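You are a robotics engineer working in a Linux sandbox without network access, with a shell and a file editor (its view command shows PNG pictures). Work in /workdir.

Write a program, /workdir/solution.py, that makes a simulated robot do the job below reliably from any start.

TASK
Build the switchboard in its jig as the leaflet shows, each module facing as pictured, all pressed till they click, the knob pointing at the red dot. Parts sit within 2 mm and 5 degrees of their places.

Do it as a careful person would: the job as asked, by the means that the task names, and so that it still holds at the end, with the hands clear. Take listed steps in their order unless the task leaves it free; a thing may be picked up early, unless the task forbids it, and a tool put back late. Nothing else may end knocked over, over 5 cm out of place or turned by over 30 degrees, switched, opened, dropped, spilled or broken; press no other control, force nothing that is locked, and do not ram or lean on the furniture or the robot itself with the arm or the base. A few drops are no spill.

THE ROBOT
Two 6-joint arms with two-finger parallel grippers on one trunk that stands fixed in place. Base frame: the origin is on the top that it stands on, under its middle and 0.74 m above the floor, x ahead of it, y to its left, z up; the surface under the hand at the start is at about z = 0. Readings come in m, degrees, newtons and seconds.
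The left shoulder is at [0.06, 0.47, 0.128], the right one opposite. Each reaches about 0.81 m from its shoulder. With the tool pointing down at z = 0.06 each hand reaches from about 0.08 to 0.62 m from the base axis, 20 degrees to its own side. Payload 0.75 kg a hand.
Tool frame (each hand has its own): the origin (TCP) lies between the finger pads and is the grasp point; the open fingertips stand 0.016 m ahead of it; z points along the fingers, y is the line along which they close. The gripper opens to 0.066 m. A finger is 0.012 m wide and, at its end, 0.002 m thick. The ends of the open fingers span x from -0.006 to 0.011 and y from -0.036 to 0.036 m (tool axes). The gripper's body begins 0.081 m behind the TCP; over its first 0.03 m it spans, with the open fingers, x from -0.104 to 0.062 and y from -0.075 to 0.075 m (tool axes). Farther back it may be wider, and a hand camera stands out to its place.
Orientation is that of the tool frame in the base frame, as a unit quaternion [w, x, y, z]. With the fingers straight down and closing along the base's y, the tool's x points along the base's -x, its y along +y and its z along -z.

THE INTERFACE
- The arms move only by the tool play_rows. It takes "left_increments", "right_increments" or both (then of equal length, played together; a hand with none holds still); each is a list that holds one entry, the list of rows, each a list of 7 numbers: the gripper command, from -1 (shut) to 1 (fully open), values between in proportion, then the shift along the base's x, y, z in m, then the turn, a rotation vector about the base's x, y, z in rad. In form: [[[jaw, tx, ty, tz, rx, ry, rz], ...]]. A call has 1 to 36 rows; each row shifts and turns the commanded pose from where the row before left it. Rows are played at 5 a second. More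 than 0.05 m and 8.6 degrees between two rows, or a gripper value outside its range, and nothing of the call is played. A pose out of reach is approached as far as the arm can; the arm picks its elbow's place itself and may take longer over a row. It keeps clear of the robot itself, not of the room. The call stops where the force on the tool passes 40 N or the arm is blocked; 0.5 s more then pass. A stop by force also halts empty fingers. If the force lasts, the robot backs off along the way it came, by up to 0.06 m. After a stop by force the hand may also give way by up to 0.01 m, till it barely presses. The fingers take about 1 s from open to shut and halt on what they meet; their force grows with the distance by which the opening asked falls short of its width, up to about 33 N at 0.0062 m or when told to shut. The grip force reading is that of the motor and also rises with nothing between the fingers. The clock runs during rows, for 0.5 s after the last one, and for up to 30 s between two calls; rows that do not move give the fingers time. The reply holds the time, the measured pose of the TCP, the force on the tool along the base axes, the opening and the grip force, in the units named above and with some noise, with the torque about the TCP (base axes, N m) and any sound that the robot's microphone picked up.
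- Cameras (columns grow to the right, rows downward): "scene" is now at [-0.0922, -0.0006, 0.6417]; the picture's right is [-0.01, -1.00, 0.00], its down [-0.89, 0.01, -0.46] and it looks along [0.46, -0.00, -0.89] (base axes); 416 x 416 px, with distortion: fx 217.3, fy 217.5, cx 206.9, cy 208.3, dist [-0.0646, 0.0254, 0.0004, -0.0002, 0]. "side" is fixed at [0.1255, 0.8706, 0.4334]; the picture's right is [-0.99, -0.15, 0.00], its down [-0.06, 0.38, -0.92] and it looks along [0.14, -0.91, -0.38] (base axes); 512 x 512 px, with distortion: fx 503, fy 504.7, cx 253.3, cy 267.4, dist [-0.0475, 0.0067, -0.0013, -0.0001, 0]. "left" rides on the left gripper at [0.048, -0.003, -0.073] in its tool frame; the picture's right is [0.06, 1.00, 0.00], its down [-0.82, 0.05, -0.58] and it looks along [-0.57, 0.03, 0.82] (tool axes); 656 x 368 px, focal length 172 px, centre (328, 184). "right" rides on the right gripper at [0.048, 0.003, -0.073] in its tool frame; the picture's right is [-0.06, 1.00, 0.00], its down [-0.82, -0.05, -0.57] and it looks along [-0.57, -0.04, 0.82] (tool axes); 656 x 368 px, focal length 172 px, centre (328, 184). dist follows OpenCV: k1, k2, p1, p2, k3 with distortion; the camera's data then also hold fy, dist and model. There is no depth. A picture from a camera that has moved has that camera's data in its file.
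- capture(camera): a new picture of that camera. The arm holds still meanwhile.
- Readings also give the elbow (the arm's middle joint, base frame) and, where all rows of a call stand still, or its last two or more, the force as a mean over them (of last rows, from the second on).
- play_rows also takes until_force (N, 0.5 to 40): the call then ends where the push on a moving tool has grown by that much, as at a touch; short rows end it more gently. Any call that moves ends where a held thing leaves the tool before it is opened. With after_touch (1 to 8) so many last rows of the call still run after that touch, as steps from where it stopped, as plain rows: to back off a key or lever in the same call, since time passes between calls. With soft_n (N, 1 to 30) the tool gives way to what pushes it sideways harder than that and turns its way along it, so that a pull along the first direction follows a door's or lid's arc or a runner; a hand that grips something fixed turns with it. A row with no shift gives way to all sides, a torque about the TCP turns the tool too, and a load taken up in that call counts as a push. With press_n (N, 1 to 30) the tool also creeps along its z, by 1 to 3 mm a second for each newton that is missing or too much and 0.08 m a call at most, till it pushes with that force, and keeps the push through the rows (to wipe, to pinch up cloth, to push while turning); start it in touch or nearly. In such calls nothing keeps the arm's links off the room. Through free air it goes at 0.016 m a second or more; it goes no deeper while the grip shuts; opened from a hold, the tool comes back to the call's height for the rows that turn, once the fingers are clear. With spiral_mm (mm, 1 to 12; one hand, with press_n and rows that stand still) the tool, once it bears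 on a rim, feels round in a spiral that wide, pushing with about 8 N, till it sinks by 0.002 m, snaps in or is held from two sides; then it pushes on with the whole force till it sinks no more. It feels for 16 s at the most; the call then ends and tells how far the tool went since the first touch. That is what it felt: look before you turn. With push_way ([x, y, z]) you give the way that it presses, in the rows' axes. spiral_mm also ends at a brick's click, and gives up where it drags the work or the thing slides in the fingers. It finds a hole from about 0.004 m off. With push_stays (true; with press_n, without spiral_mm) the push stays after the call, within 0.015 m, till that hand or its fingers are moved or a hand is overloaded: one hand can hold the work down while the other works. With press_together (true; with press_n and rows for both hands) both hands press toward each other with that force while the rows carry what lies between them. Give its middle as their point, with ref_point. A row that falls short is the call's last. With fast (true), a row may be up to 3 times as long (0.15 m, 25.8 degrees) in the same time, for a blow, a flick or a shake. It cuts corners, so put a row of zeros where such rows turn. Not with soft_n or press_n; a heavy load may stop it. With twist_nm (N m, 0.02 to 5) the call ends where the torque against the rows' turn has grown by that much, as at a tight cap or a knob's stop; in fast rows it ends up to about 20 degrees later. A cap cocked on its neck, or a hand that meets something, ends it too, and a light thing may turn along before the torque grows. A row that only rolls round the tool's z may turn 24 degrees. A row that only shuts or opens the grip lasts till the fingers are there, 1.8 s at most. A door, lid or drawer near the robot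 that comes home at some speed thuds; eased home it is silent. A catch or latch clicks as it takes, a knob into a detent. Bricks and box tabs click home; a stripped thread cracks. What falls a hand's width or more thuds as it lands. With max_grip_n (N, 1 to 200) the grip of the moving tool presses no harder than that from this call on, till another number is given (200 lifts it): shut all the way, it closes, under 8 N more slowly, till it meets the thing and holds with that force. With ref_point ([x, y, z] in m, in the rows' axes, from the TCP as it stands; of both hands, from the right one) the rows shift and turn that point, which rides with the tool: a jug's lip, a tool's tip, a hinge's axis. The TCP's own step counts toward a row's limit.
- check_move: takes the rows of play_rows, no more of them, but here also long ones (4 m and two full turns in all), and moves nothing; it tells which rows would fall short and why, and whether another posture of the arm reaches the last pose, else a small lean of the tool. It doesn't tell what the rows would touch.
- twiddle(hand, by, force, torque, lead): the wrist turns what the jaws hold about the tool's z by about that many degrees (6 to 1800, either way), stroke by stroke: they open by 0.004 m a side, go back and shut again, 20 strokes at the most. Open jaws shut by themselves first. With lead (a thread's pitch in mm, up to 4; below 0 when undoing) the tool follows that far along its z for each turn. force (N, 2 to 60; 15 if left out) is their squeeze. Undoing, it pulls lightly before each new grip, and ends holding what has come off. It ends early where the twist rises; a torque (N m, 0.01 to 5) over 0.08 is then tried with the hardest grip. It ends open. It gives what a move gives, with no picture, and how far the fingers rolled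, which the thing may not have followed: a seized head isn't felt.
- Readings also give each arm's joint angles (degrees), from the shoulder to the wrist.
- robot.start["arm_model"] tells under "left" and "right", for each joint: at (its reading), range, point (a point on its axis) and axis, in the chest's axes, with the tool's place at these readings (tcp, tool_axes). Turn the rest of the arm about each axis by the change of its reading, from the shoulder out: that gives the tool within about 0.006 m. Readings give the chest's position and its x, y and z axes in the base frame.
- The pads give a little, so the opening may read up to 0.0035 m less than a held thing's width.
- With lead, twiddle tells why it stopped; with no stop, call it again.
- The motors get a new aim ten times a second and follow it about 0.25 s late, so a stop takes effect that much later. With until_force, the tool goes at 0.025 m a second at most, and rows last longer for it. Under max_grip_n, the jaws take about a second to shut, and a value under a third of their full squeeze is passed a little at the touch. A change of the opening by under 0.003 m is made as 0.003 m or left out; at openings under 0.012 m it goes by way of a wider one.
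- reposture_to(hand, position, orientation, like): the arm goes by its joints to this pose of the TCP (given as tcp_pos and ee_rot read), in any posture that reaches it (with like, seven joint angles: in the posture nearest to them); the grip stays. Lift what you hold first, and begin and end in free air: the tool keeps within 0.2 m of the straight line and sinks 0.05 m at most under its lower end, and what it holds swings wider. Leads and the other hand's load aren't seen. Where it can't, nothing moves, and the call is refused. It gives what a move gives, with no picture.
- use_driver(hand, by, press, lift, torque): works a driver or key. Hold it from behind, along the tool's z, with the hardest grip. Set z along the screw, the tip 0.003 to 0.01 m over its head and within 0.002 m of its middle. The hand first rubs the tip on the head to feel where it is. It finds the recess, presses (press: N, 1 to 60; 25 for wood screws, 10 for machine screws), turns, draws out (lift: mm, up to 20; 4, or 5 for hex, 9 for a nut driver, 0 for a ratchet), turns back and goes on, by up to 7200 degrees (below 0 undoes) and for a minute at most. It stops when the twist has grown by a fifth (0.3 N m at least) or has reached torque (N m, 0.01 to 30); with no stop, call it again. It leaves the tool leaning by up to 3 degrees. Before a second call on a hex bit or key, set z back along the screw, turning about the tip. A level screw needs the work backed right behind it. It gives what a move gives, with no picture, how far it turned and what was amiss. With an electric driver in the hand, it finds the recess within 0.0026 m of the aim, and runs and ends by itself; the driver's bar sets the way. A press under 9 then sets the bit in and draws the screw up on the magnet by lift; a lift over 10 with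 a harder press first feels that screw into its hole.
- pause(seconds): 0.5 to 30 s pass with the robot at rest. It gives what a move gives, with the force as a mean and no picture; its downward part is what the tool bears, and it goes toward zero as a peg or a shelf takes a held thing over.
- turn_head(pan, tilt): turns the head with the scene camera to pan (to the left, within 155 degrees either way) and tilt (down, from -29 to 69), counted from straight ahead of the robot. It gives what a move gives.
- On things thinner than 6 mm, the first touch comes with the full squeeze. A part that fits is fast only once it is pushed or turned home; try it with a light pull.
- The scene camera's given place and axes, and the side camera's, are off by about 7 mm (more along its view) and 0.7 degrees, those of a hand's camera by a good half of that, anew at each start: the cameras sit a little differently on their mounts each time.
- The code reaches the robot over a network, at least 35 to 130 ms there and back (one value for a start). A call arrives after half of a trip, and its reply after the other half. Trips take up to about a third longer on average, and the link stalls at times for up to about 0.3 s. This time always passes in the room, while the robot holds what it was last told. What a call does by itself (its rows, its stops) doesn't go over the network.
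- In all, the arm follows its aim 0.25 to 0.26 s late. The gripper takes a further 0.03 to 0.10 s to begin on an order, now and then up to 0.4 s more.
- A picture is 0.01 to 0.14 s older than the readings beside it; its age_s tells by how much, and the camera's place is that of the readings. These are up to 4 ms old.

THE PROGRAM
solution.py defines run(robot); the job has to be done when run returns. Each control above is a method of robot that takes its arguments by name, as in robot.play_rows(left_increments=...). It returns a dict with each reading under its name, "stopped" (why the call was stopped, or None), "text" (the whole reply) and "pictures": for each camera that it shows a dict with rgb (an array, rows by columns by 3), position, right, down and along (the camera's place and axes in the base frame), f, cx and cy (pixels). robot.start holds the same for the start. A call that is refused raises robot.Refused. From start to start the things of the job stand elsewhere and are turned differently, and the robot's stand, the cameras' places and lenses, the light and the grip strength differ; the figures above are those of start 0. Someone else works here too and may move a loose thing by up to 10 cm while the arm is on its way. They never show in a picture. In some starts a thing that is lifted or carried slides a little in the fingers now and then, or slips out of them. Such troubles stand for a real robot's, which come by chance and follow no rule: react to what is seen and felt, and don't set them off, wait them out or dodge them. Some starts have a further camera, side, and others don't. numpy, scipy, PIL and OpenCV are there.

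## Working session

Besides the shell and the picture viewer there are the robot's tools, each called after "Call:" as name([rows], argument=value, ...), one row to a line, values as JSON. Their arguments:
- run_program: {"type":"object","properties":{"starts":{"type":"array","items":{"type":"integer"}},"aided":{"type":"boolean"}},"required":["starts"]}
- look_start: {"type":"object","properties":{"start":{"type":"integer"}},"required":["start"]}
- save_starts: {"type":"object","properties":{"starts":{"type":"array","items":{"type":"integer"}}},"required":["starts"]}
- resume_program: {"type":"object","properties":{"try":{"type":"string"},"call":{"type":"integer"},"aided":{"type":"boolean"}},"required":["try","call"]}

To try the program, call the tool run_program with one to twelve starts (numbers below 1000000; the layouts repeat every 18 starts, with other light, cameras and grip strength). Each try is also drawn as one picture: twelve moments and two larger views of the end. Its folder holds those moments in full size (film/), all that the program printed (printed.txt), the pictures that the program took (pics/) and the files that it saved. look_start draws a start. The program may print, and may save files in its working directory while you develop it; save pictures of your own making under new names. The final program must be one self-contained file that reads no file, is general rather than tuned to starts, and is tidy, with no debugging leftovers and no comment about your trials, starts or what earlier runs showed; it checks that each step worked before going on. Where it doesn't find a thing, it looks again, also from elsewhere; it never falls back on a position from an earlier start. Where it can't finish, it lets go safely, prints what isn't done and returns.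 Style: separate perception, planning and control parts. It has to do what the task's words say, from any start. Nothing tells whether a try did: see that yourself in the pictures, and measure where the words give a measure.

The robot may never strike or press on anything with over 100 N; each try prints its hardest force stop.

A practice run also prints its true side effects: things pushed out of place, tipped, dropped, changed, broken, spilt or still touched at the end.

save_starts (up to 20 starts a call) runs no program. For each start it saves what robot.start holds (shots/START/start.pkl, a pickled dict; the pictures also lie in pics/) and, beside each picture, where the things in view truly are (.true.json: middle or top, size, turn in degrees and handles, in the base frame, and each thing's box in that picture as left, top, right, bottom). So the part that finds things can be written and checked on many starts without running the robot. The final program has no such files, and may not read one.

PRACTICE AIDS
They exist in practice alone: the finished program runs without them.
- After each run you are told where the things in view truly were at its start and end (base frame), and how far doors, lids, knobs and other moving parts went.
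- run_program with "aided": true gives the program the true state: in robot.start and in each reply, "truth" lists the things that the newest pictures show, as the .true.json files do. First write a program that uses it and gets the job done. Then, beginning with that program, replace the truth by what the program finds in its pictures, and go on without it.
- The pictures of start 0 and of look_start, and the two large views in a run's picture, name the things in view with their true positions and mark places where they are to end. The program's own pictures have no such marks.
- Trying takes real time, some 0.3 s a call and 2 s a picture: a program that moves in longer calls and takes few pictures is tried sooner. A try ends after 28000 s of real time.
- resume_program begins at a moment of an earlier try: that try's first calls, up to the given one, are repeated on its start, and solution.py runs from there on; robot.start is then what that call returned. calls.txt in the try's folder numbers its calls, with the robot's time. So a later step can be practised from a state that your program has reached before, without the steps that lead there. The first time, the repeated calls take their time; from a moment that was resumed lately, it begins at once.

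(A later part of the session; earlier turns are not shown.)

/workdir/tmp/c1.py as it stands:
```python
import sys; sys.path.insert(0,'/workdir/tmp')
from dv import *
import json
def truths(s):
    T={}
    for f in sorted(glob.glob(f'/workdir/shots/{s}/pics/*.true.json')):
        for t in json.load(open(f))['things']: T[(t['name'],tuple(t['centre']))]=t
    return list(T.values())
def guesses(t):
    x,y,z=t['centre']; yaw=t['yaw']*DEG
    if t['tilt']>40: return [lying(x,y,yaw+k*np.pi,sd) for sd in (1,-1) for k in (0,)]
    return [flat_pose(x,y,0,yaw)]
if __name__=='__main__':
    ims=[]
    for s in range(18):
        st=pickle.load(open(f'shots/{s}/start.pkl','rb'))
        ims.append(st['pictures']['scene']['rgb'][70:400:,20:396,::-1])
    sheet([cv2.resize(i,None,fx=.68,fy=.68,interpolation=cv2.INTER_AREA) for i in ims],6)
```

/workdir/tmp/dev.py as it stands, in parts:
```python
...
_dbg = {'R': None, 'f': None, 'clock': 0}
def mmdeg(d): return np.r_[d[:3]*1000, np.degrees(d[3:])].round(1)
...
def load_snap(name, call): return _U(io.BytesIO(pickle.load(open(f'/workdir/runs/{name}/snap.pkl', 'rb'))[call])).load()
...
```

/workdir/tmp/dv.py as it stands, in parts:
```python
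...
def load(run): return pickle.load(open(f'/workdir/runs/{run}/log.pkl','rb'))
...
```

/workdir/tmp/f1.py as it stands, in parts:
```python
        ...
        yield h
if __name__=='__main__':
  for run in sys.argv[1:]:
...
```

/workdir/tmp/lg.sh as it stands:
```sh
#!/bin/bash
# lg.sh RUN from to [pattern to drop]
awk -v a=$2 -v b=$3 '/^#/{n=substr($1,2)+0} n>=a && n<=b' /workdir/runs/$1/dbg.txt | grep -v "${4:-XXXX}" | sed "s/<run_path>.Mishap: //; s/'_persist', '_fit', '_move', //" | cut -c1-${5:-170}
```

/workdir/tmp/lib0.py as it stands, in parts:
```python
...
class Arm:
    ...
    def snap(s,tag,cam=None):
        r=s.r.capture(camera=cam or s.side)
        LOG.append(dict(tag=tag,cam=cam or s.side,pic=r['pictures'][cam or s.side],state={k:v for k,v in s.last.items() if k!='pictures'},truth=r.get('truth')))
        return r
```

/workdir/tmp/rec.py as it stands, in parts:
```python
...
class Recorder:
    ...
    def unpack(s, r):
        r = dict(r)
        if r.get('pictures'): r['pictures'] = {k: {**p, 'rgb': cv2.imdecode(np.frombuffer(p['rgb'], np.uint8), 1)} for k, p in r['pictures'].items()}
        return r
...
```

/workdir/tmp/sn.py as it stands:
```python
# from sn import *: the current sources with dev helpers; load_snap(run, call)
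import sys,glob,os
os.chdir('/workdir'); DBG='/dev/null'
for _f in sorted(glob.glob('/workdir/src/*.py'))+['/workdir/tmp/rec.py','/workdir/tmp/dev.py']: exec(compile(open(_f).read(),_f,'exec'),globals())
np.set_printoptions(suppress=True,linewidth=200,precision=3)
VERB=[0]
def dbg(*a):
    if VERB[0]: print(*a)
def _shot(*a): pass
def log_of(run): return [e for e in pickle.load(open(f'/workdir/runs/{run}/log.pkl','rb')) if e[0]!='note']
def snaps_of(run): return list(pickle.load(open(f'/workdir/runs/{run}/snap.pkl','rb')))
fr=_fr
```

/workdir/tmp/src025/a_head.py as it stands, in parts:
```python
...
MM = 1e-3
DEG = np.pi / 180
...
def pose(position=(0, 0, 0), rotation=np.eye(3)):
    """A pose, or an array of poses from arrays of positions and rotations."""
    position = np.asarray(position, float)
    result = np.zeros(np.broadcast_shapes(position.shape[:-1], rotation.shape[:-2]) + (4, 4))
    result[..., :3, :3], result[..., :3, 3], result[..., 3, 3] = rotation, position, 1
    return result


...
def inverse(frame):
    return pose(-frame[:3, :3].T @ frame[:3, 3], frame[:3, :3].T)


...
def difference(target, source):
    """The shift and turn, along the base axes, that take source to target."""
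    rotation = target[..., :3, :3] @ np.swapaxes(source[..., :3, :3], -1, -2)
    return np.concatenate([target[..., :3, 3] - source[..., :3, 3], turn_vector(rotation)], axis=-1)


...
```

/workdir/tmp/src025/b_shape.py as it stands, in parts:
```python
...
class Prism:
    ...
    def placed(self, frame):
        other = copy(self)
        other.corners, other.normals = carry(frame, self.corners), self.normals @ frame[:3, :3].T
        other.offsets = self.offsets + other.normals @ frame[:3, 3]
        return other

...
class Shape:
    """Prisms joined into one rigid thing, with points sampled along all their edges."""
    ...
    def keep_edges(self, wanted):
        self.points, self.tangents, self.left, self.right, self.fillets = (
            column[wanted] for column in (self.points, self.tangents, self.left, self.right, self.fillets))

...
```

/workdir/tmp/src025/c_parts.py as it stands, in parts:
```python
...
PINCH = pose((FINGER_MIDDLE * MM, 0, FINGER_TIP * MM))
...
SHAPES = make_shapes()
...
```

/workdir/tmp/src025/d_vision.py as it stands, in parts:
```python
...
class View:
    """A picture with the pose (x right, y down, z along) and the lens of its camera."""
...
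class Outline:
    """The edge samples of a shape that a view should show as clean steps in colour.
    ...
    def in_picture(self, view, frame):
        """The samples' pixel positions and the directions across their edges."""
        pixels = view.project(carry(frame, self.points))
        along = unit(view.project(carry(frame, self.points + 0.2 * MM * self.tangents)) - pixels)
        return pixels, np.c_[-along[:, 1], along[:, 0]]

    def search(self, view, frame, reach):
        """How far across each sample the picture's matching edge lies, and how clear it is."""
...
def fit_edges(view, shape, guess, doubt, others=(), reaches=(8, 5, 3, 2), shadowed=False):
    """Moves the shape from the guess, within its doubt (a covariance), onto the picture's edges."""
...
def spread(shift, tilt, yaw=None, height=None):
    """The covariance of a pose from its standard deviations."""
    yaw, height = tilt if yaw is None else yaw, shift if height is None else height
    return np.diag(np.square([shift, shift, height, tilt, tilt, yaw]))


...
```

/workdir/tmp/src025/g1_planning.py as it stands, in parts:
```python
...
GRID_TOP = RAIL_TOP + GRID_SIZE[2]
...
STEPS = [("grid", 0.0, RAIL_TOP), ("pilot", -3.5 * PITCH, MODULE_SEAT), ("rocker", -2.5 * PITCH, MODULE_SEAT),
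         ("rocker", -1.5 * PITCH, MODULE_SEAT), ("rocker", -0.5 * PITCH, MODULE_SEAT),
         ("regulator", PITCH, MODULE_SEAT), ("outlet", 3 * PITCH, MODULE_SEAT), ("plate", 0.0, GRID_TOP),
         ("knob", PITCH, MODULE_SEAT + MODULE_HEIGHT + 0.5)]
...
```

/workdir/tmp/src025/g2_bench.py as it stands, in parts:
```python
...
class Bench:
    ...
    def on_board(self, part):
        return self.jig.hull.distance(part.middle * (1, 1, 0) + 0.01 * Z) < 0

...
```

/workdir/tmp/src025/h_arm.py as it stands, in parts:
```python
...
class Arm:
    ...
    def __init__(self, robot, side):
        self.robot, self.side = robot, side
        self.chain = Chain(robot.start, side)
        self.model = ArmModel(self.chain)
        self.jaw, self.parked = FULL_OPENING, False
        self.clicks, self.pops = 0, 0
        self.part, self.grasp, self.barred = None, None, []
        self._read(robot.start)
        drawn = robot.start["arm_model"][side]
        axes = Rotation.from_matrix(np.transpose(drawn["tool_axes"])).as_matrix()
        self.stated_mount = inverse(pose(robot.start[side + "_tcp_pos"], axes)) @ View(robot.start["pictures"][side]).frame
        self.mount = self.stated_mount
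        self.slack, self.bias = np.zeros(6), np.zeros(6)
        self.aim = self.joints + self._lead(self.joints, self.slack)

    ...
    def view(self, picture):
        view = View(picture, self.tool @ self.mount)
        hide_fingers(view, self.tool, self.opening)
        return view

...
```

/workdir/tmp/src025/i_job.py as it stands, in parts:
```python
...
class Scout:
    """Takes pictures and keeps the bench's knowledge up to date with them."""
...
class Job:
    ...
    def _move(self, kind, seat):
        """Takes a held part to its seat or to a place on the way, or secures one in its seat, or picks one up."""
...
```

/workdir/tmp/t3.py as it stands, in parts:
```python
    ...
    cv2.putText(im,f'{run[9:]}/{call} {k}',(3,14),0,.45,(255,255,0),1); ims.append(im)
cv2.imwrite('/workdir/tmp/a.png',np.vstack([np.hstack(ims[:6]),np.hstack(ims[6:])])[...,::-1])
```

```bash
cd /workdir && cat > tmp/bd.py <<'EOF'
# bd.py RUN... : replays the seat/secure moves of a run with the sources of that run, and dumps the board sightings
import sys,glob,os
os.chdir('/workdir'); DBG='/dev/null'
src=sys.argv[1]
for _f in sorted(glob.glob(f'/workdir/{src}/*.py'))+['/workdir/tmp/rec.py','/workdir/tmp/dev.py']: exec(compile(open(_f).read(),_f,'exec'),globals())
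def dbg(*a): pass
def _shot(*a): pass
class End(Exception): pass
class Fake:
    class Refused(Exception): pass
    def __init__(s,start): s.start=start
    def __getattr__(s,n):
        def f(**k): raise End()
        return f
old=Scout._fit_board
for run in sys.argv[2:]:
    L=[e for e in pickle.load(open(f'runs/{run}/log.pkl','rb')) if e[0]!='note']
    S=sorted(pickle.load(open(f'runs/{run}/snap.pkl','rb')))
    out=[]
    txt=open(f'runs/{run}/dbg.txt').read()
    def fb(s,view,board,held):
        as_seen = board @ inverse(s.bench.jig.frame)
        rec=dict(call=len(_dbg['R'].log)-1,frame=view.frame,hidden=np.packbits(view.hidden),board=board,
             fitted=[(p.kind,inverse(s.bench.jig.frame)@p.frame) for p in s.bench.fitted],
             others=[(p.kind,p.frame if p is held else as_seen@p.frame) for p in s.bench.loose if p is held or s.bench.on_board(p)],held=held and held.kind,res=None,
             tool=[a.tool for a in s.bench.arms if a.side==_dbg['R'].log[-1][1]['camera']][0])
        out.append(rec); rec['res']=old(s,view,board,held); return rec['res']
    Scout._fit_board=fb
    for c,nxt in zip(S,S[1:]+[len(L)]):
        if f'#{c} ' not in txt or not any(l.startswith(f'#{c} ') and ('SEAT' in l or 'PRESS' in l) for l in txt.splitlines()): continue
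        R=_dbg['R']=Recorder(Fake({})); R.log=L[:c+1]; R.old=L[c+1:nxt+1]
        job=load_snap(run,c)
        kind,x,z=STEPS[len(job.bench.fitted)]
        try: job._move(kind,job.bench.jig.frame@pose((x*MM,0,z*MM)))
        except (Mishap,End): pass
        except AssertionError as e: print('differs',run,c,e)
    pickle.dump(out,open(f'runs/{run}/board.pkl','wb')); print(run,len(out),sum(r['res'] is None for r in out),flush=True)
EOF
(python3 tmp/bd.py tmp/src025 025_start19 025_start21 025_start22 025_start23 025_start24 025_start25 &
python3 tmp/bd.py tmp/src025 025_start30 025_start31 025_start33 025_start34 025_start35; wait)
```

```text
025_start19 26 8
025_start21 15 6
025_start30 36 0
025_start22 36 0
025_start23 15 0
025_start24 5 0
025_start31 34 0
025_start33 20 8
025_start34 7 0
025_start35 30 0
025_start25 27 6
```

```bash
cd /workdir && cat > tmp/b3.py <<'EOF'
from sn import *
@cache
def _bs(key):
    return Shape([prism.placed(np.array(f).reshape(4,4)) for k,f in (('jig',tuple(np.eye(4).ravel())),)+key for prism in SHAPES[k].prisms],3.0)
def board_records(run):
    L=log_of(run)
    for h in pickle.load(open(f'/workdir/runs/{run}/board.pkl','rb')):
        pic=list(Recorder.unpack(None,L[h['call']][2])['pictures'].values())[0]; v=View(pic,h['frame'])
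        v.hidden=np.unpackbits(h['hidden'])[:v.hidden.size].reshape(v.hidden.shape)
        h['view']=v; h['shape']=_bs(tuple((k,tuple(f.round(6).ravel())) for k,f in h['fitted'])); h['oth']=[(SHAPES[k],f) for k,f in h['others']]
        yield h
def draw(view,shape,frame,others,shadowed=False,sc=1.15,gamma=0.6):
    im=cv2.resize((255*(view.rgb/255)**gamma).astype(np.uint8),None,fx=sc,fy=sc,interpolation=cv2.INTER_CUBIC)
    o=Outline(view,shape,frame,others,shadowed)
    if len(o):
        px,_=o.in_picture(view,frame); off,cl=o.search(view,frame,2)
        for u,a,c in zip(px,off,cl):
            cv2.circle(im,tuple(np.round(((u+.5)*sc-.5)*8).astype(int)),9,(0,255,255) if abs(a)<.9 and c>.35 else (255,0,0),-1,cv2.LINE_AA,3)
    return np.ascontiguousarray(im[:,:,::-1])
def sheet(ims,cols,out='/workdir/tmp/a.png'):
    while len(ims)%cols: ims.append(np.zeros_like(ims[0]))
    cv2.imwrite(out,np.vstack([np.hstack(ims[i:i+cols]) for i in range(0,len(ims),cols)]))
if __name__=='__main__':
    ims=[]
    for a in sys.argv[1:]:
        run,calls=a.split(':'); calls=[int(c) for c in calls.split(',')]
        for h in board_records(run):
            if h['call'] in calls:
                f=fit_edges(h['view'],h['shape'],h['board'],spread(4*MM,1*DEG),h['oth'],(9,6,4,2))
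                im=draw(h['view'],h['shape'],f.frame,h['oth']); cv2.putText(im,f"{run} {h['call']} {f.agreement:.2f} {mmdeg(difference(f.frame,h['board']))}",(4,16),0,.5,(0,255,255),1); ims.append(im)
    sheet(ims,2)
EOF
cd tmp && python3 b3.py 025_start33:182,186,189 025_start21:143,156,159
```

```text
(no output)
```

View /workdir/tmp/a.png

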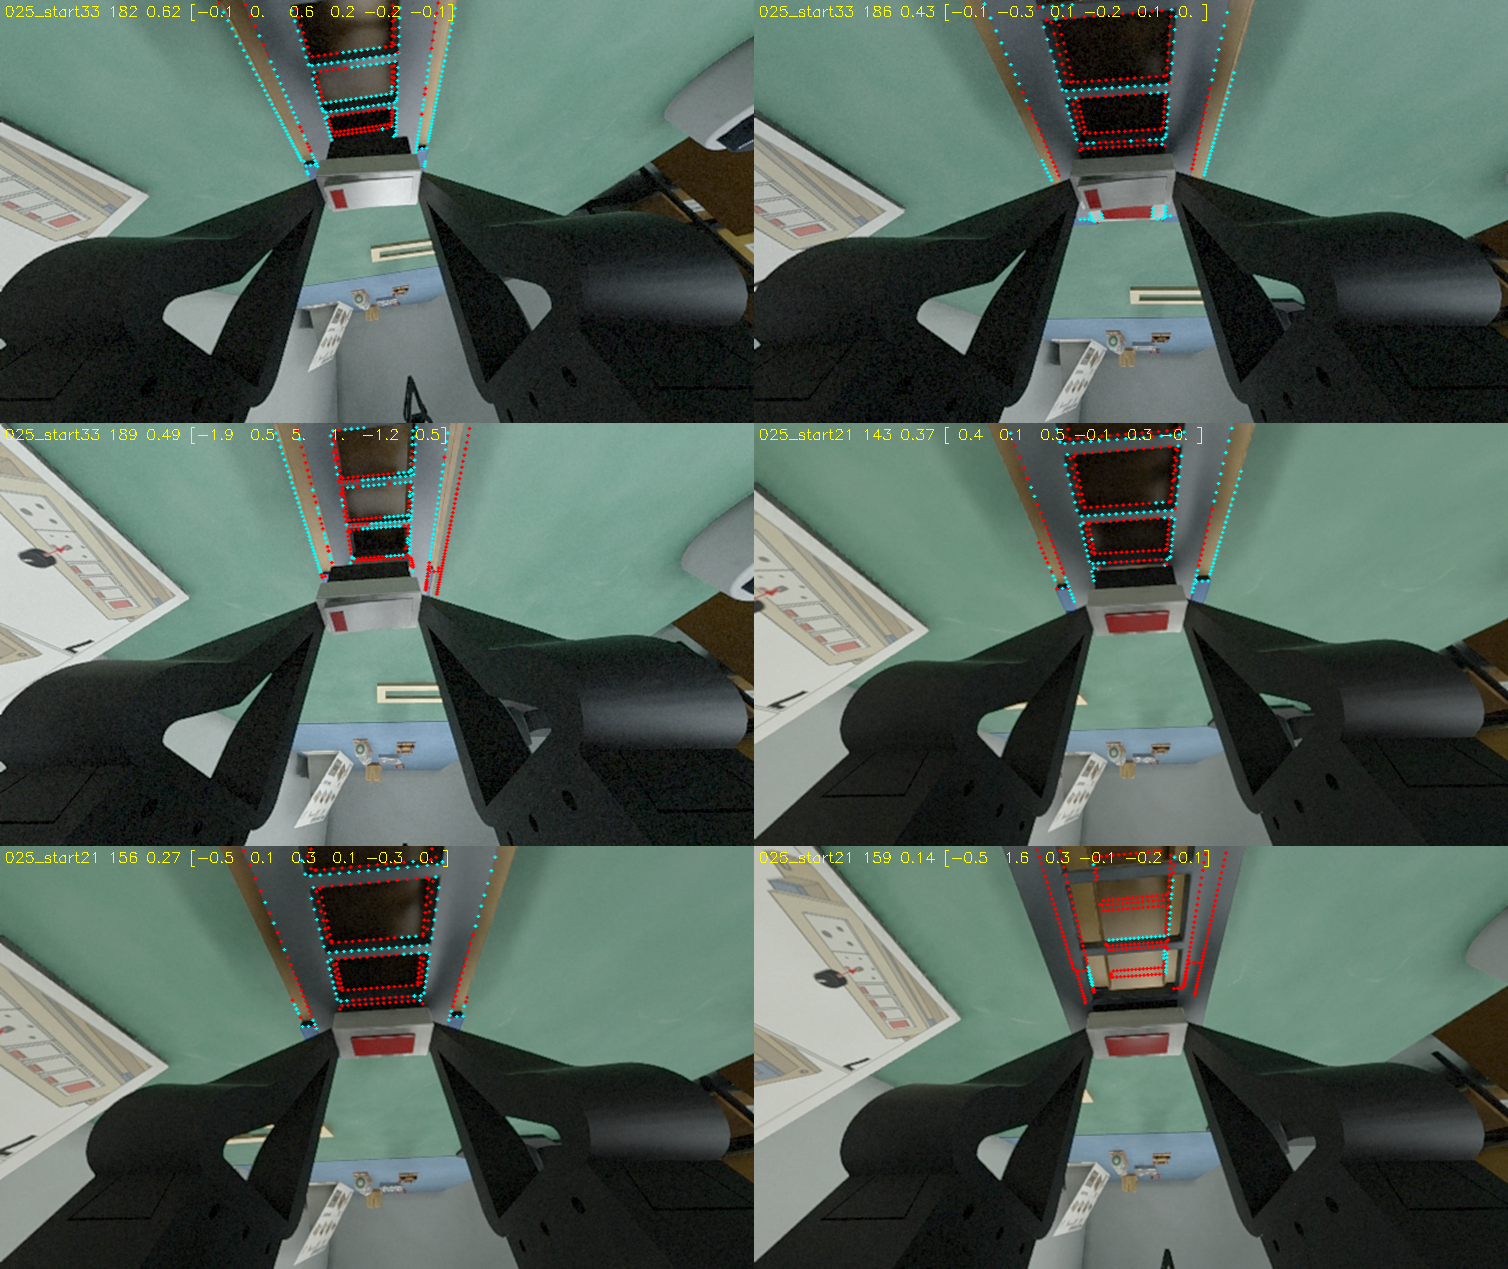

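```bash
cd /workdir && cat > tmp/b4.py <<'EOF'
from b3 import *
rows=[]
for run in sorted(glob.glob('runs/025*/board.pkl')):
    run=run.split('/')[1]; o=[]
    for h in board_records(run):
        sh=copy(h['shape']); p=sh.points/MM
        if h['fitted']: sh.keep_edges((np.abs(p[:,1])>24)|(np.abs(p[:,0])>106)|(p[:,2]>GRID_TOP-1))
        f=fit_edges(h['view'],h['shape'],h['board'],spread(4*MM,1*DEG),h['oth'],(9,6,4,2))
        g=fit_edges(h['view'],sh,h['board'],spread(4*MM,1*DEG),h['oth'],(9,6,4,2))
        k=fit_edges(h['view'],sh,h['board'],spread(4*MM,1*DEG),h['oth'],(9,6,4,2),shadowed=True)
        pin=h['tool']@PINCH
        d=lambda a,b: np.abs(mmdeg(difference(inverse(a)@pin,inverse(b)@pin))[:3]).max()
        rows.append((f.agreement,g.agreement,k.agreement,d(f.frame,g.frame),d(f.frame,k.frame),h['res'] is None))
        if min(f.agreement,g.agreement)<.62 or d(f.frame,g.frame)>.7: print(run,h['call'],h['held'],len(h['fitted']),np.round(rows[-1],2),round(g.count),mmdeg(difference(g.frame,h['board'])))
rows=np.array(rows); print(np.percentile(rows[rows[:,5]==0],[5,25,50,75,95],axis=0))
EOF
cd tmp && python3 b4.py
```

```text
025_start19 252 rocker 4 [0.26 0.32 0.69 0.4  5.3  1.  ] 206 [ 4.5  0.9  5.2 -0.5  1.1  2.1]
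025_start19 255 rocker 4 [0.45 0.46 0.44 0.5  2.7  1.  ] 289 [ 5.2  0.2  4.2 -0.2 -0.4  1.9]
025_start19 257 rocker 4 [0.47 0.54 0.42 0.   3.3  1.  ] 307 [ 0.2  0.1 -0.3 -0.3  1.4 -0.1]
025_start19 259 rocker 4 [0.54 0.52 0.47 0.4  2.3  0.  ] 301 [ 5.  -0.4  4.3 -0.6 -0.3  1.9]
025_start19 262 rocker 4 [0.32 0.36 0.45 0.6  0.6  1.  ] 246 [ 0.1 -0.1  1.  -0.5  1.1  0.4]
025_start19 265 rocker 4 [0.5  0.48 0.45 0.5  3.4  1.  ] 272 [ 5.4  0.1  3.6 -0.8 -0.5  1.9]
025_start19 267 rocker 4 [0.39 0.39 0.46 0.6  3.3  1.  ] 299 [ 5.  -0.6  4.9 -1.  -0.4  1.7]
025_start19 269 rocker 4 [0.45 0.5  0.5  0.2  2.   1.  ] 298 [ 5.3  0.1  4.2 -0.5 -0.3  2. ]
025_start19 271 rocker 4 [0.45 0.38 0.45 1.   1.4  1.  ] 291 [ 5.1 -0.4  4.8 -0.9 -0.4  1.7]
025_start21 143 pilot 1 [0.37 0.56 0.87 0.1  0.1  1.  ] 124 [ 0.3  0.1  0.5 -0.1  0.3 -0.1]
025_start21 156 pilot 1 [0.27 0.39 0.88 0.1  0.1  1.  ] 111 [-0.4  0.2  0.2  0.3 -0.4 -0. ]
025_start21 159 pilot 1 [0.14 0.12 0.34 6.7  9.6  1.  ] 209 [-0.5  7.5  0.2 -0.5 -0.2  0.1]
025_start21 161 pilot 1 [0.09 0.1  0.26 2.   3.7  1.  ] 218 [ -2.5   9.  -10.3  -1.4   0.3   0.7]
025_start21 247 pilot 1 [0.4  0.43 0.51 0.2  4.8  1.  ] 371 [-0.1  0.4  1.2 -0.4  0.8 -0.1]
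025_start21 249 pilot 1 [0.4  0.47 0.53 0.1  3.3  1.  ] 428 [ 0.4  0.1  0.7 -0.2  0.7  0.1]
025_start25 209 rocker 2 [0.59 0.75 0.92 0.   0.   0.  ] 166 [-0.3 -0.3  0.3  0.1  0.6 -0. ]
025_start25 469 rocker 4 [0.45 0.48 0.65 0.1  0.7  1.  ] 357 [-0.2 -0.1 -0.4  0.3  0.1  0.1]
025_start25 471 rocker 4 [0.5  0.52 0.69 0.   0.5  1.  ] 323 [-0.1 -0.5 -0.6  0.   0.2  0.1]
025_start25 473 rocker 4 [0.53 0.54 0.65 0.   1.   0.  ] 318 [-0.2 -0.3 -1.  -0.   0.2  0.2]
025_start25 476 rocker 4 [0.46 0.49 0.72 0.   0.6  1.  ] 258 [ 0.3 -0.   0.1 -0.1 -0.2 -0.3]
025_start25 479 rocker 4 [0.48 0.51 0.61 0.   1.3  1.  ] 315 [-0.2 -0.2 -0.9 -0.   0.2 -0.1]
025_start25 481 rocker 4 [0.49 0.51 0.69 0.   0.3  1.  ] 338 [-0.4 -0.3 -0.7  0.1  0.1  0.2]
025_start25 483 rocker 4 [0.46 0.51 0.69 1.   1.4  1.  ] 313 [-0.3  0.4 -0.3  0.8 -0.1  0.3]
025_start30 177 rocker 2 [0.61 0.86 0.95 0.   0.1  0.  ] 177 [ 0.2 -0.2 -0.2  0.2 -0.2 -0.1]
025_start30 181 rocker 2 [0.54 0.66 0.96 0.1  0.3  0.  ] 150 [-0.  -0.2 -0.2 -0.1  0.9  0.1]
025_start33 182 rocker 2 [0.62 0.8  0.9  0.   0.4  0.  ] 162 [-0.1  0.1  0.5  0.2 -0.2 -0.1]
025_start33 186 rocker 2 [0.43 0.58 0.88 0.   0.1  1.  ] 149 [-0.1 -0.3  0.1 -0.2  0.2  0. ]
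025_start33 189 rocker 2 [0.49 0.53 0.57 1.5  3.1  1.  ] 187 [-2.   0.6  6.2  1.4 -0.4  0.8]
025_start33 191 rocker 2 [0.43 0.42 0.6  5.5  2.6  1.  ] 193 [-0.9  0.1  0.8 -0.4 -3.  -0.5]
025_start33 193 rocker 2 [0.45 0.48 0.59 4.9  1.7  1.  ] 199 [-0.8  0.7  0.1 -0.2 -3.2 -0.4]
025_start33 195 rocker 2 [0.51 0.47 0.6  5.1  2.3  0.  ] 205 [-0.7  0.4  0.6 -0.3 -3.2 -0.4]
025_start33 198 rocker 2 [0.37 0.47 0.62 1.5  3.5  1.  ] 177 [-0.5  0.4 -0.4  0.4 -0.6 -0. ]
025_start33 201 rocker 2 [0.41 0.51 0.65 1.4  1.   1.  ] 193 [-1.3  0.2  3.5  0.1 -1.7  0. ]
025_start33 203 rocker 2 [0.47 0.5  0.57 5.8  3.   1.  ] 196 [-1.   0.6  0.3 -0.3 -3.2 -0.4]
025_start33 205 rocker 2 [0.41 0.47 0.58 0.4  1.3  1.  ] 186 [-2.  -0.1  4.1 -0.1 -1.7 -0.2]
[[0.699 0.788 0.81  0.    0.    0.   ]
 [0.838 0.897 0.91  0.    0.1   0.   ]
 [0.891 0.928 0.938 0.    0.3   0.   ]
 [0.93  0.949 0.96  0.    0.5   0.   ]
 [0.974 0.985 0.985 0.1   1.69  0.   ]]
```

```bash
cd /workdir && tmp/lg.sh 025_start25 60 470 "refit\|held \|step \|jaw\|sight board\|specks\|recognise\|examine" 170
```

```text
#64 111s   let go (0.201,0.117,-0.001) upright y-150 [-2.6  3.1  4. ]
#66 114s PICK right grid (0.201,0.117,-0.001) upright y-150 lean 15 w26
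#75 129s SEAT right grid
#85 145s   pushed [-0.2 -1.   0.3 -0.2  0.4  0.1] [-1.  -3.6  6.1] clicks 0 pops 0
#85 145s   let go (0.292,-0.079,0.030) upright y-90 [-1.  -3.6  6.1]
#88 148s    laid in board [ 0.6  0.  30.  -0.2  0.3  0.1]
#88 148s SECURED grid
#88 148s PICK right pilot (0.362,-0.441,0.010) left side y26 lean 1 w45
#96 161s PUT right pilot (0.372,-0.376,0.010) left side y-60
#105 176s   let go (0.374,-0.375,0.008) left side y-60 [-2.4  0.7 14.5]
#107 180s PICK right pilot (0.374,-0.375,0.008) left side y-60 lean 32 w45
#115 190s PUT right pilot (0.410,-0.240,0.000) upright y90
#123 204s   let go (0.411,-0.239,-0.000) upright y90 [0.  0.9 4.1]
#125 207s PICK right pilot (0.412,-0.239,-0.000) upright y90 lean 0 w45
#133 219s SEAT right pilot
#149 242s   pushed [-0.2 -0.8 -0.9  0.  -0.  -0. ] [ 3.   4.2 13.8] clicks 1 pops 0
#149 242s   let go (0.293,-0.000,0.021) upright y-91 [ 3.   4.2 13.8]
#151 246s SECURED pilot
#151 246s PICK right rocker (0.194,-0.059,0.008) right side y13 lean 20 w32
#159 262s PUT right rocker (0.440,-0.047,0.010) right side y-90
#167 276s   let go (0.441,-0.043,0.008) right side y-90 [-4.9 -5.7  3.9]
#169 280s PICK left rocker (0.441,-0.043,0.008) right side y-90 lean 39 w45
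#178 296s PUT left rocker (0.410,-0.090,0.000) upright y90
#186 310s   let go (0.410,-0.092,0.001) upright y90 [0.9 0.  3.6]
#188 313s PICK right rocker (0.409,-0.092,0.001) upright y90 lean 0 w45
#197 329s SEAT right rocker
#215 355s   pushed [-0.2  0.2  0.3  0.1 -0.3 -0.4] [-0.4  0.5 16.1] clicks 2 pops 0
#215 355s   let go (0.292,-0.022,0.022) upright y-91 [-0.4  0.5 16.1]
#217 359s SECURED rocker
#224 372s PICK right rocker (0.197,-0.163,0.009) right side y110 lean 5 w32
#232 384s PUT right rocker (0.213,-0.270,0.010) right side y180
#239 397s   let go (0.219,-0.264,0.008) right side y-180 [-4.5 -2.2 17.1]
#241 401s PICK right rocker (0.219,-0.264,0.008) right side y-180 lean 32 w45
#249 413s PUT right rocker (0.140,-0.210,0.000) upright y-30
#256 426s   let go (0.144,-0.201,-0.000) upright y-31 [-1.8 -2.9  3.5]
#258 429s PICK right rocker (0.144,-0.202,-0.000) upright y-31 lean 15 w45
#263 435s !!! MISHAP the right arm was stopped ['pick', 'go', 'follow', 'follow_joints', '_send']
#264 438s PICK right rocker (0.144,-0.202,-0.001) upright y-32 lean 16 w45
#272 451s SEAT right rocker
#306 503s   pushed [-0.2  0.8 -0.3 -0.9 -1.  -1.1] [ -8.4 -11.   21.6] clicks 3 pops 0
#306 503s   let go (0.293,-0.045,0.021) upright y-92 [ -8.4 -11.   21.6]
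#308 506s SECURED rocker
#362 616s !!! MISHAP the right arm fell short ['find', '_inspect_next', 'travel', '_drive', 'follow_joints', '_send']
#415 728s !!! MISHAP the right arm fell short ['find', '_inspect_next', 'travel', '_drive', 'follow_joints', '_send']
#457 807s PICK right rocker (0.300,-0.340,-0.001) upright y6 lean 1 w45
#459 812s PICK right rocker (0.300,-0.341,-0.000) upright y-172 lean 1 w45
#467 821s SEAT right rocker
#469 827s !!! MISHAP the board is not seen clearly ['seat', '_enter', '_sight_held', 'sight', '_fit_board']
#469 827s SEAT right rocker
```

View /workdir/runs/025_start25/film.png

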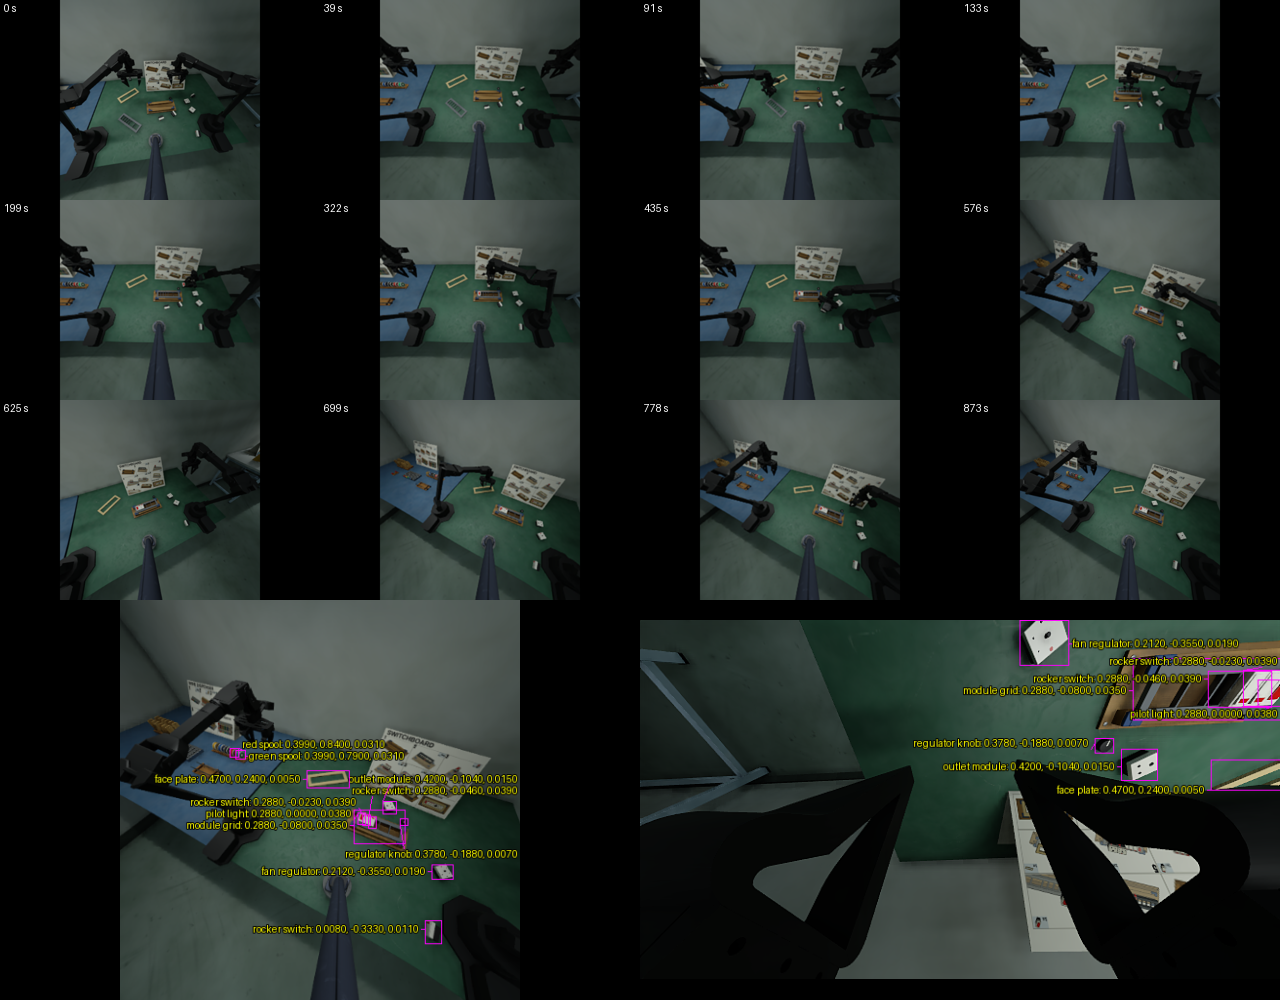

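```bash
cd /workdir && ls shots | tr '\n' ' '; ls shots/7 shots/7/pics; python3 -c "
import json,glob
f=glob.glob('shots/7/pics/*scene*.true.json')[0]; print(open(f).read()[:900])"; cat tmp/p1.py
```

```text
0 1 10 11 12 13 14 15 16 17 2 3 4 5 6 7 8 9 shots/7:
pics
start.pkl

shots/7/pics:
000_left.json
000_left.png
000_left.true.json
000_right.json
000_right.png
000_right.true.json
000_scene.json
000_scene.png
000_scene.true.json
000_side.json
000_side.png
000_side.true.json
{"time_s": 0.0, "things": [{"name": "module grid", "centre": [0.17, 0.204, 0.005], "size": [0.208, 0.074, 0.01], "yaw": -129.0, "tilt": 0, "foot_top_z": [0.0, 0.01], "box": [101, 235, 164, 285]}, {"name": "pilot light", "centre": [0.377, -0.432, 0.011], "size": [0.022, 0.045, 0.032], "yaw": -154.0, "tilt": 85, "foot_top_z": [-0.002, 0.023], "box": [285, 182, 298, 193]}, {"name": "rocker switch", "centre": [0.174, -0.065, 0.011], "size": [0.022, 0.045, 0.034], "yaw": 14.0, "tilt": 85, "foot_top_z": [-0.002, 0.023], "box": [204, 239, 220, 253]}, {"name": "rocker switch", "centre": [0.008, -0.333, 0.011], "size": [0.022, 0.045, 0.034], "yaw": -99.0, "tilt": 85, "foot_top_z": [-0.002, 0.023], "box": [298, 274, 314, 292]}, {"name": "rocker switch", "centre": [0.2, -0.181, 0.011], "size": [0.022, 0.045, 0.034], "yaw": 111.0, "tilt": 85, "foot_top_z": [-0.002, 0.023], "box": [236, 227, 251, 242
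import sys,time; sys.path.insert(0,'/workdir/tmp')
from c1 import *
class Fake:
    def __init__(s,st): s.start=st
def world(s,rng,jit=0):
    st=pickle.load(open(f'shots/{s}/start.pkl','rb')); v=View(st['pictures']['scene'])
    B=Bench([Arm(Fake(st),sd) for sd in ('left','right')])
    jig=find_large(v,'jig',(.28,0,0),.35); B.set_jig(jig,find_leaflet(v,jig.frame)); B.places=TopView(v,[]).table_places(.03)
    E=[]
    for t in truths(s):
        if KIND.get(t['name']) in('grid','plate'): E.append(find_large(v,KIND[t['name']],(.25,0,0),.55).frame[:2,3]-t['centre'][:2])
    E=np.mean(E,0)
    for t in truths(s):
        t['centre'][:2]+=E
        if t['name'] in KIND:
            k=KIND[t['name']]; rest='upright' if t['tilt']<40 else rng.choice(['left side','right side'])
            B.loose.append(Part(k,resting(k,rest,np.r_[t['centre'][:2],0],np.array([t['yaw']*DEG+jit*rng.uniform(0,7)]))[0]))
    for a in B.arms: park(a)
    return B
def park(a): a.joints=a.model.joints(pose(a.chain.shoulder*(1,1,0)+(.25,0,.26),DOWN)); a.parked=True
def drive(B,a,goal,opening,part=None,g=None):
    for o in B.arms:
        if o is not a: park(o)
    a.parked=False
    p=B.room(a,part).route(goal,opening,None if part is None else part_balls(part.shape,inverse(g.tool)))
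    a.joints=a.model.joints(goal)
    return 'NOROUTE' if p is None else len(p)
if __name__=='__main__':
  for s in map(int,sys.argv[2:]):
    rng=np.random.default_rng(s+int(sys.argv[1])*100); B=world(s,rng,int(sys.argv[1])>0); t0=time.time(); out=f'{s} jig {B.jig.frame[:2,3]} cal {[len(calibration_poses(B.room(a),B.jig.frame)) for a in B.arms]} looks {sum(look_pose([B.room(a) for a in B.arms],p.middle*(1,1,0)) is not None for p in B.loose)}:'
    for kind,x,z in STEPS:
        seat=B.jig.frame@pose((x*MM,0,z*MM)); part=min((p for p in B.loose if p.kind==kind),key=lambda p:length(p.middle-B.jig.middle)); out+=f' | {kind[:3]}'
        for n in range(5):
            c=MovePlanner(B,part,seat).first_grasp()
            if c is None: out+=' NOGRASP'; break
            a,g=c; r1=drive(B,a,part.frame@g.tool@pose(-STANDOFF*Z),g.opening); a.joints=a.model.joints(B.room(a).raised(part.frame@g.tool,LIFT))
            lean=np.degrees(np.arccos(min(1,-(part.frame@g.tool)[2,2])))
            T=MovePlanner(B,part,seat).destination(a,g)
            if T is None: out+=' NODEST'; break
            fin=np.allclose(T[:3,3],seat[:3,3])
            r2=drive(B,a,B.room(a).raised(T@g.tool,CARRYING_HEIGHT-T[2,3] if fin else LIFT),g.width,part,g); part.frame=T
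            out+=f' {a.side[0]}{lean:.0f}({r1},{r2})'
            if fin: break
            a.joints=a.model.joints(T@g.tool@pose(-STANDOFF*Z))
        B.add_fitted(part,seat)
    print(out,f'{time.time()-t0:.0f}s',flush=True)
```

```bash
cd /workdir && tmp/lg.sh 025_start25 0 60 "held \|step \|jaw\|sight board" 250 | head -60;  tmp/lg.sh 025_start25 308 470 "held \|step \|jaw\|sight board" 250 | cut -c1-220 | head -90
```

```text
#4 7s specks [('ro', 0.01, -0.32, 0.63), ('ro', 0.17, -0.07, 0.48), ('ro', 0.21, -0.19, 0.54), ('ro', 0.22, -0.36, 0.98), ('ro', 0.32, -0.34, 0.98), ('ro', 0.39, -0.43, 0.53), ('kn', -0.02, 0.07, 0.12), ('kn', 0.2, -0.7, 0.16), ('kn', 0.31, 0.07, 0.1
#4 7s jig (0.292,-0.079,0.000) upright y-91 [('grid', '(0.177,0.207,0.000) upright y51'), ('plate', '(0.478,0.242,0.000) upright y125')]
#6 13s mount 0.96 [ 0.6 -0.3 -1.4  0.   0.  -0.1]
#6 13s   jig 0.96 [-2.4 -5.4 -0.5 -0.4 -1.5  0.3]
#8 16s   jig 0.95 [ 0.3  1.9  0.1  0.2 -0.7  0.2]
#10 18s   jig 0.97 [-0.3 -0.2 -1.4 -0.1  0.1  0.1]
#12 22s   jig 0.94 [-1.   1.6 -0.2 -0.2 -0.5  0.1]
#14 28s   jig 0.96 [ 0.3 -0.3 -0.2  0.7 -0.   0.2]
#16 31s   jig 0.98 [ 1.   0.4  0.1 -0.   0.3  0.1]
#19 42s mount 1.0 [-3.5 -3.2  3.   0.   0.1 -0. ]
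#19 42s   jig 0.98 [ 1.3  3.8  0.2  0.3 -1.9 -0.8]
#21 44s   jig 0.96 [-0.8 -0.5  1.2  0.1  0.1  0. ]
#23 48s   jig 0.94 [-1.8  2.3  0.6 -0.7  0.3 -0.1]
#25 53s   jig 0.99 [ 0.8  0.   0.2 -0.1 -0.5  0.1]
#27 56s   jig 0.95 [-0.8  0.9 -0.7 -0.1 -0.1  0.1]
#29 59s   jig 0.91 [-0.4  2.   0.9  0.6  0.1  0.2]
#31 62s examine rocker [ 0.173 -0.066] 0.48
#31 62s    recognise [ 0.171 -0.065] -> rocker 1.24 (0.194,-0.059,0.008) right side y13
#31 62s    recognise [ 0.135 -0.089] -> None
#33 66s examine rocker [ 0.206 -0.189] 0.54
#33 66s    recognise [ 0.201 -0.197] -> None
#33 66s    recognise [ 0.165 -0.224] -> None
#35 70s examine knob [ 0.377 -0.189] 0.61
#35 70s    recognise [ 0.363 -0.155] -> None
#35 70s    recognise [ 0.384 -0.191] -> knob 1.32 (0.381,-0.190,0.001) upright y83
#37 73s examine rocker [ 0.317 -0.345] 0.98
#37 73s    recognise [ 0.309 -0.335] -> outlet 1.38 (0.311,-0.340,-0.000) upright y8
#39 76s examine rocker [ 0.386 -0.432] 0.53
#39 76s    recognise [ 0.381 -0.428] -> pilot 1.36 (0.362,-0.441,0.010) left side y26
#41 79s examine rocker [ 0.218 -0.36 ] 0.98
#41 79s    recognise [ 0.213 -0.359] -> regulator 1.36 (0.212,-0.354,-0.001) upright y-55
#43 83s examine rocker [ 0.225 -0.302] 0.29
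#45 85s examine rocker [ 0.315 -0.299] 0.25
#45 85s PICK left grid (0.177,0.207,0.000) upright y51 lean 20 w13
#48 91s    refit grid -> grid 1.00 [  0.8  -0.9  -0.9   0.6   0.4 179.8]
#48 91s PICK left grid (0.177,0.206,-0.001) upright y-129 lean 0 w13
#50 94s    refit grid -> grid 0.99 [ 0.  -0.2 -0.2 -0.2  0.3 -0.1]
#52 96s    refit grid -> grid 0.98 [ 0.4 -0.2  0.  -0.4 -0.1  0.2]
#56 101s PUT left grid (0.200,0.120,-0.001) upright y-150
#308 506s SECURED rocker
#311 511s specks [('ro', 0.01, -0.32, 0.63), ('kn', -0.02, 0.07, 0.12), ('kn', 0.28, 0.06, 0.1), ('kn', 0.31, 0.06, 0.1)]
#313 513s specks [('ro', 0.01, -0.32, 0.61), ('kn', -0.12, 0.13, 0.34), ('kn', -0.11, -0.37, 0.31), ('kn', -0.11, -0.06, 0.32), ('kn', -0.1, 0.32, 0.38), ('kn', 0.2, -0.72, 0.15)]
#315 516s specks [('ro', 0.01, -0.32, 0.63), ('kn', 0.22, -0.13, 0.26), ('kn', 0.22, -0.01, 0.14), ('kn', 0.22, 0.03, 0.18), ('kn', 0.27, 0.06, 0.11), ('kn', 0.43, 0.19, 0.18)]
#317 519s examine rocker [ 0.311 -0.34 ] 2.0
#317 519s    recognise [ 0.33  -0.351] -> outlet 1.39 (0.311,-0.339,-0.001) upright y8
#319 522s examine rocker [ 0.212 -0.354] 2.0
#319 522s    recognise [ 0.216 -0.356] -> regulator 1.37 (0.213,-0.353,-0.000) upright y-55
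#321 525s examine rocker [ 0.29 -0.09] 0.15
#324 533s examine rocker [0.29 0.06] 0.15
#327 541s examine rocker [ 0.44 -0.09] 0.15
#329 546s examine rocker [ 0.14 -0.09] 0.15
#331 550s examine rocker [ 0.29 -0.24] 0.15
#333 553s examine rocker [0.44 0.06] 0.15
#335 556s examine rocker [ 0.44 -0.24] 0.15
#337 560s examine rocker [ 0.14 -0.24] 0.15
#337 560s    recognise [ 0.132 -0.194] -> None
#340 568s examine rocker [0.29 0.21] 0.15
#343 576s examine rocker [ 0.59 -0.09] 0.15
#345 580s examine rocker [ 0.29 -0.39] 0.15
#348 587s examine rocker [0.44 0.21] 0.15
#350 590s examine rocker [0.14 0.21] 0.15
#352 594s examine rocker [0.59 0.06] 0.15
#355 604s examine rocker [ 0.59 -0.24] 0.15
#357 607s examine rocker [ 0.44 -0.39] 0.15
#357 607s    recognise [ 0.441 -0.335] -> None
#359 610s examine rocker [ 0.441 -0.335] 0.25
#359 610s    recognise [ 0.424 -0.301] -> None
#361 612s examine rocker [ 0.424 -0.301] 0.11
#361 612s    recognise [ 0.416 -0.246] -> None
#362 616s !!! MISHAP the right arm fell short ['find', '_inspect_next', 'travel', '_drive', 'follow_joints', '_send']
#366 623s specks [('ro', 0.01, -0.32, 0.64), ('kn', -0.02, 0.07, 0.12), ('kn', 0.28, 0.06, 0.11)]
#368 625s specks [('ro', 0.01, -0.32, 0.63), ('kn', -0.11, -0.37, 0.33), ('kn', -0.11, 0.13, 0.37), ('kn', -0.11, -0.06, 0.31), ('kn', -0.1, 0.32, 0.4), ('kn', -0.01, 0.08, 0.1), ('kn', 0.2, -0.71, 0.14), ('kn', 0.75, 0.
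#370 627s specks [('ro', 0.01, -0.32, 0.61), ('kn', 0.22, -0.18, 0.22), ('kn', 0.22, -0.13, 0.27), ('kn', 0.22, -0.02, 0.13), ('kn', 0.22, 0.03, 0.19), ('kn', 0.31, 0.07, 0.12), ('kn', 0.38, 0.27, 0.11), ('kn', 0.45, 0.1
#372 630s examine rocker [ 0.311 -0.339] 2.0
#372 630s    recognise [ 0.33  -0.347] -> outlet 1.39 (0.311,-0.340,-0.001) upright y8
#374 633s examine rocker [ 0.212 -0.354] 2.0
#374 633s    recognise [ 0.216 -0.356] -> regulator 1.37 (0.212,-0.353,-0.001) upright y-55
#376 637s examine rocker [ 0.29 -0.09] 0.15
#379 644s examine rocker [0.29 0.06] 0.15
#382 653s examine rocker [ 0.44 -0.09] 0.15
#384 658s examine rocker [ 0.14 -0.09] 0.15
#386 661s examine rocker [ 0.29 -0.24] 0.15
#388 665s examine rocker [0.44 0.06] 0.15
#390 668s examine rocker [ 0.44 -0.24] 0.15
#392 672s examine rocker [ 0.14 -0.24] 0.15
#392 672s    recognise [ 0.135 -0.2  ] -> None
#395 679s examine rocker [0.29 0.21] 0.15
#398 688s examine rocker [ 0.59 -0.09] 0.15
#400 692s examine rocker [ 0.29 -0.39] 0.15
#403 698s examine rocker [0.44 0.21] 0.15
#405 702s examine rocker [0.14 0.21] 0.15
#407 706s examine rocker [0.59 0.06] 0.15
#410 716s examine rocker [ 0.59 -0.24] 0.15
#412 718s examine rocker [ 0.44 -0.39] 0.15
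#412 718s    recognise [ 0.441 -0.338] -> None
#414 722s examine rocker [ 0.441 -0.338] 0.23
#414 722s    recognise [ 0.424 -0.301] -> None
#415 728s !!! MISHAP the right arm fell short ['find', '_inspect_next', 'travel', '_drive', 'follow_joints', '_send']
#419 733s specks [('ro', 0.01, -0.32, 0.64), ('kn', -0.02, 0.07, 0.11), ('kn', 0.22, -0.11, 0.1), ('kn', 0.28, 0.07, 0.11)]
#421 735s specks [('ro', 0.01, -0.32, 0.6), ('kn', -0.11, -0.37, 0.3), ('kn', -0.11, 0.13, 0.36), ('kn', -0.11, -0.06, 0.27), ('kn', -0.1, 0.32, 0.37), ('kn', 0.2, -0.71, 0.14), ('kn', 0.75, 0.09, 0.16)]
#423 737s specks [('ro', 0.01, -0.32, 0.62), ('kn', 0.22, -0.17, 0.23), ('kn', 0.22, -0.13, 0.26), ('kn', 0.22, -0.01, 0.15), ('kn', 0.22, 0.03, 0.22), ('kn', 0.28, 0.07, 0.12), ('kn', 0.41, 0.34, 0.1), ('kn', 0.43, 0.19
#425 740s examine rocker [ 0.311 -0.339] 2.0
#425 740s    recognise [ 0.327 -0.347] -> outlet 1.39 (0.311,-0.340,-0.001) upright y8
#427 743s examine rocker [ 0.212 -0.353] 2.0
#427 743s    recognise [ 0.216 -0.358] -> regulator 1.37 (0.212,-0.353,-0.000) upright y-54
#429 747s examine rocker [ 0.29 -0.09] 0.15
#432 755s examine rocker [0.29 0.06] 0.15
#435 763s examine rocker [ 0.44 -0.09] 0.15
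#437 768s examine rocker [ 0.14 -0.09] 0.15
#439 771s examine rocker [ 0.29 -0.24] 0.15
#441 775s examine rocker [0.44 0.06] 0.15
#443 778s examine rocker [ 0.44 -0.24] 0.15
#445 782s examine rocker [ 0.14 -0.24] 0.15
#445 782s    recognise [ 0.129 -0.194] -> None
#447 784s examine rocker [ 0.129 -0.194] 0.1
#447 784s    recognise [ 0.121 -0.142] -> None
#449 788s examine rocker [ 0.121 -0.142] 0.17
#452 794s examine rocker [0.29 0.21] 0.15
#455 803s examine rocker [ 0.59 -0.09] 0.15
#457 807s examine rocker [ 0.29 -0.39] 0.15
#457 807s    recognise [ 0.276 -0.344] -> rocker 0.97 (0.300,-0.340,-0.001) upright y6
#457 807s PICK right rocker (0.300,-0.340,-0.001) upright y6 lean 1 w45
#459 812s    refit rocker -> rocker 0.70 [   0.    -0.5    0.7    1.8    0.9 -178.4]
#459 812s PICK right rocker (0.300,-0.341,-0.000) upright y-172 lean 1 w45
#461 814s    refit rocker -> rocker 0.76 [-0.1 -0.4 -0.2  0.1 -1.2 -0.1]
#463 816s    refit rocker -> rocker 0.65 [-0.   0.1  0.3 -0.2 -1.4 -0. ]
#467 821s SEAT right rocker
#469 827s !!! MISHAP the board is not seen clearly ['seat', '_enter', '_sight_held', 'sight', '_fit_board']
#469 827s SEAT right rocker
```

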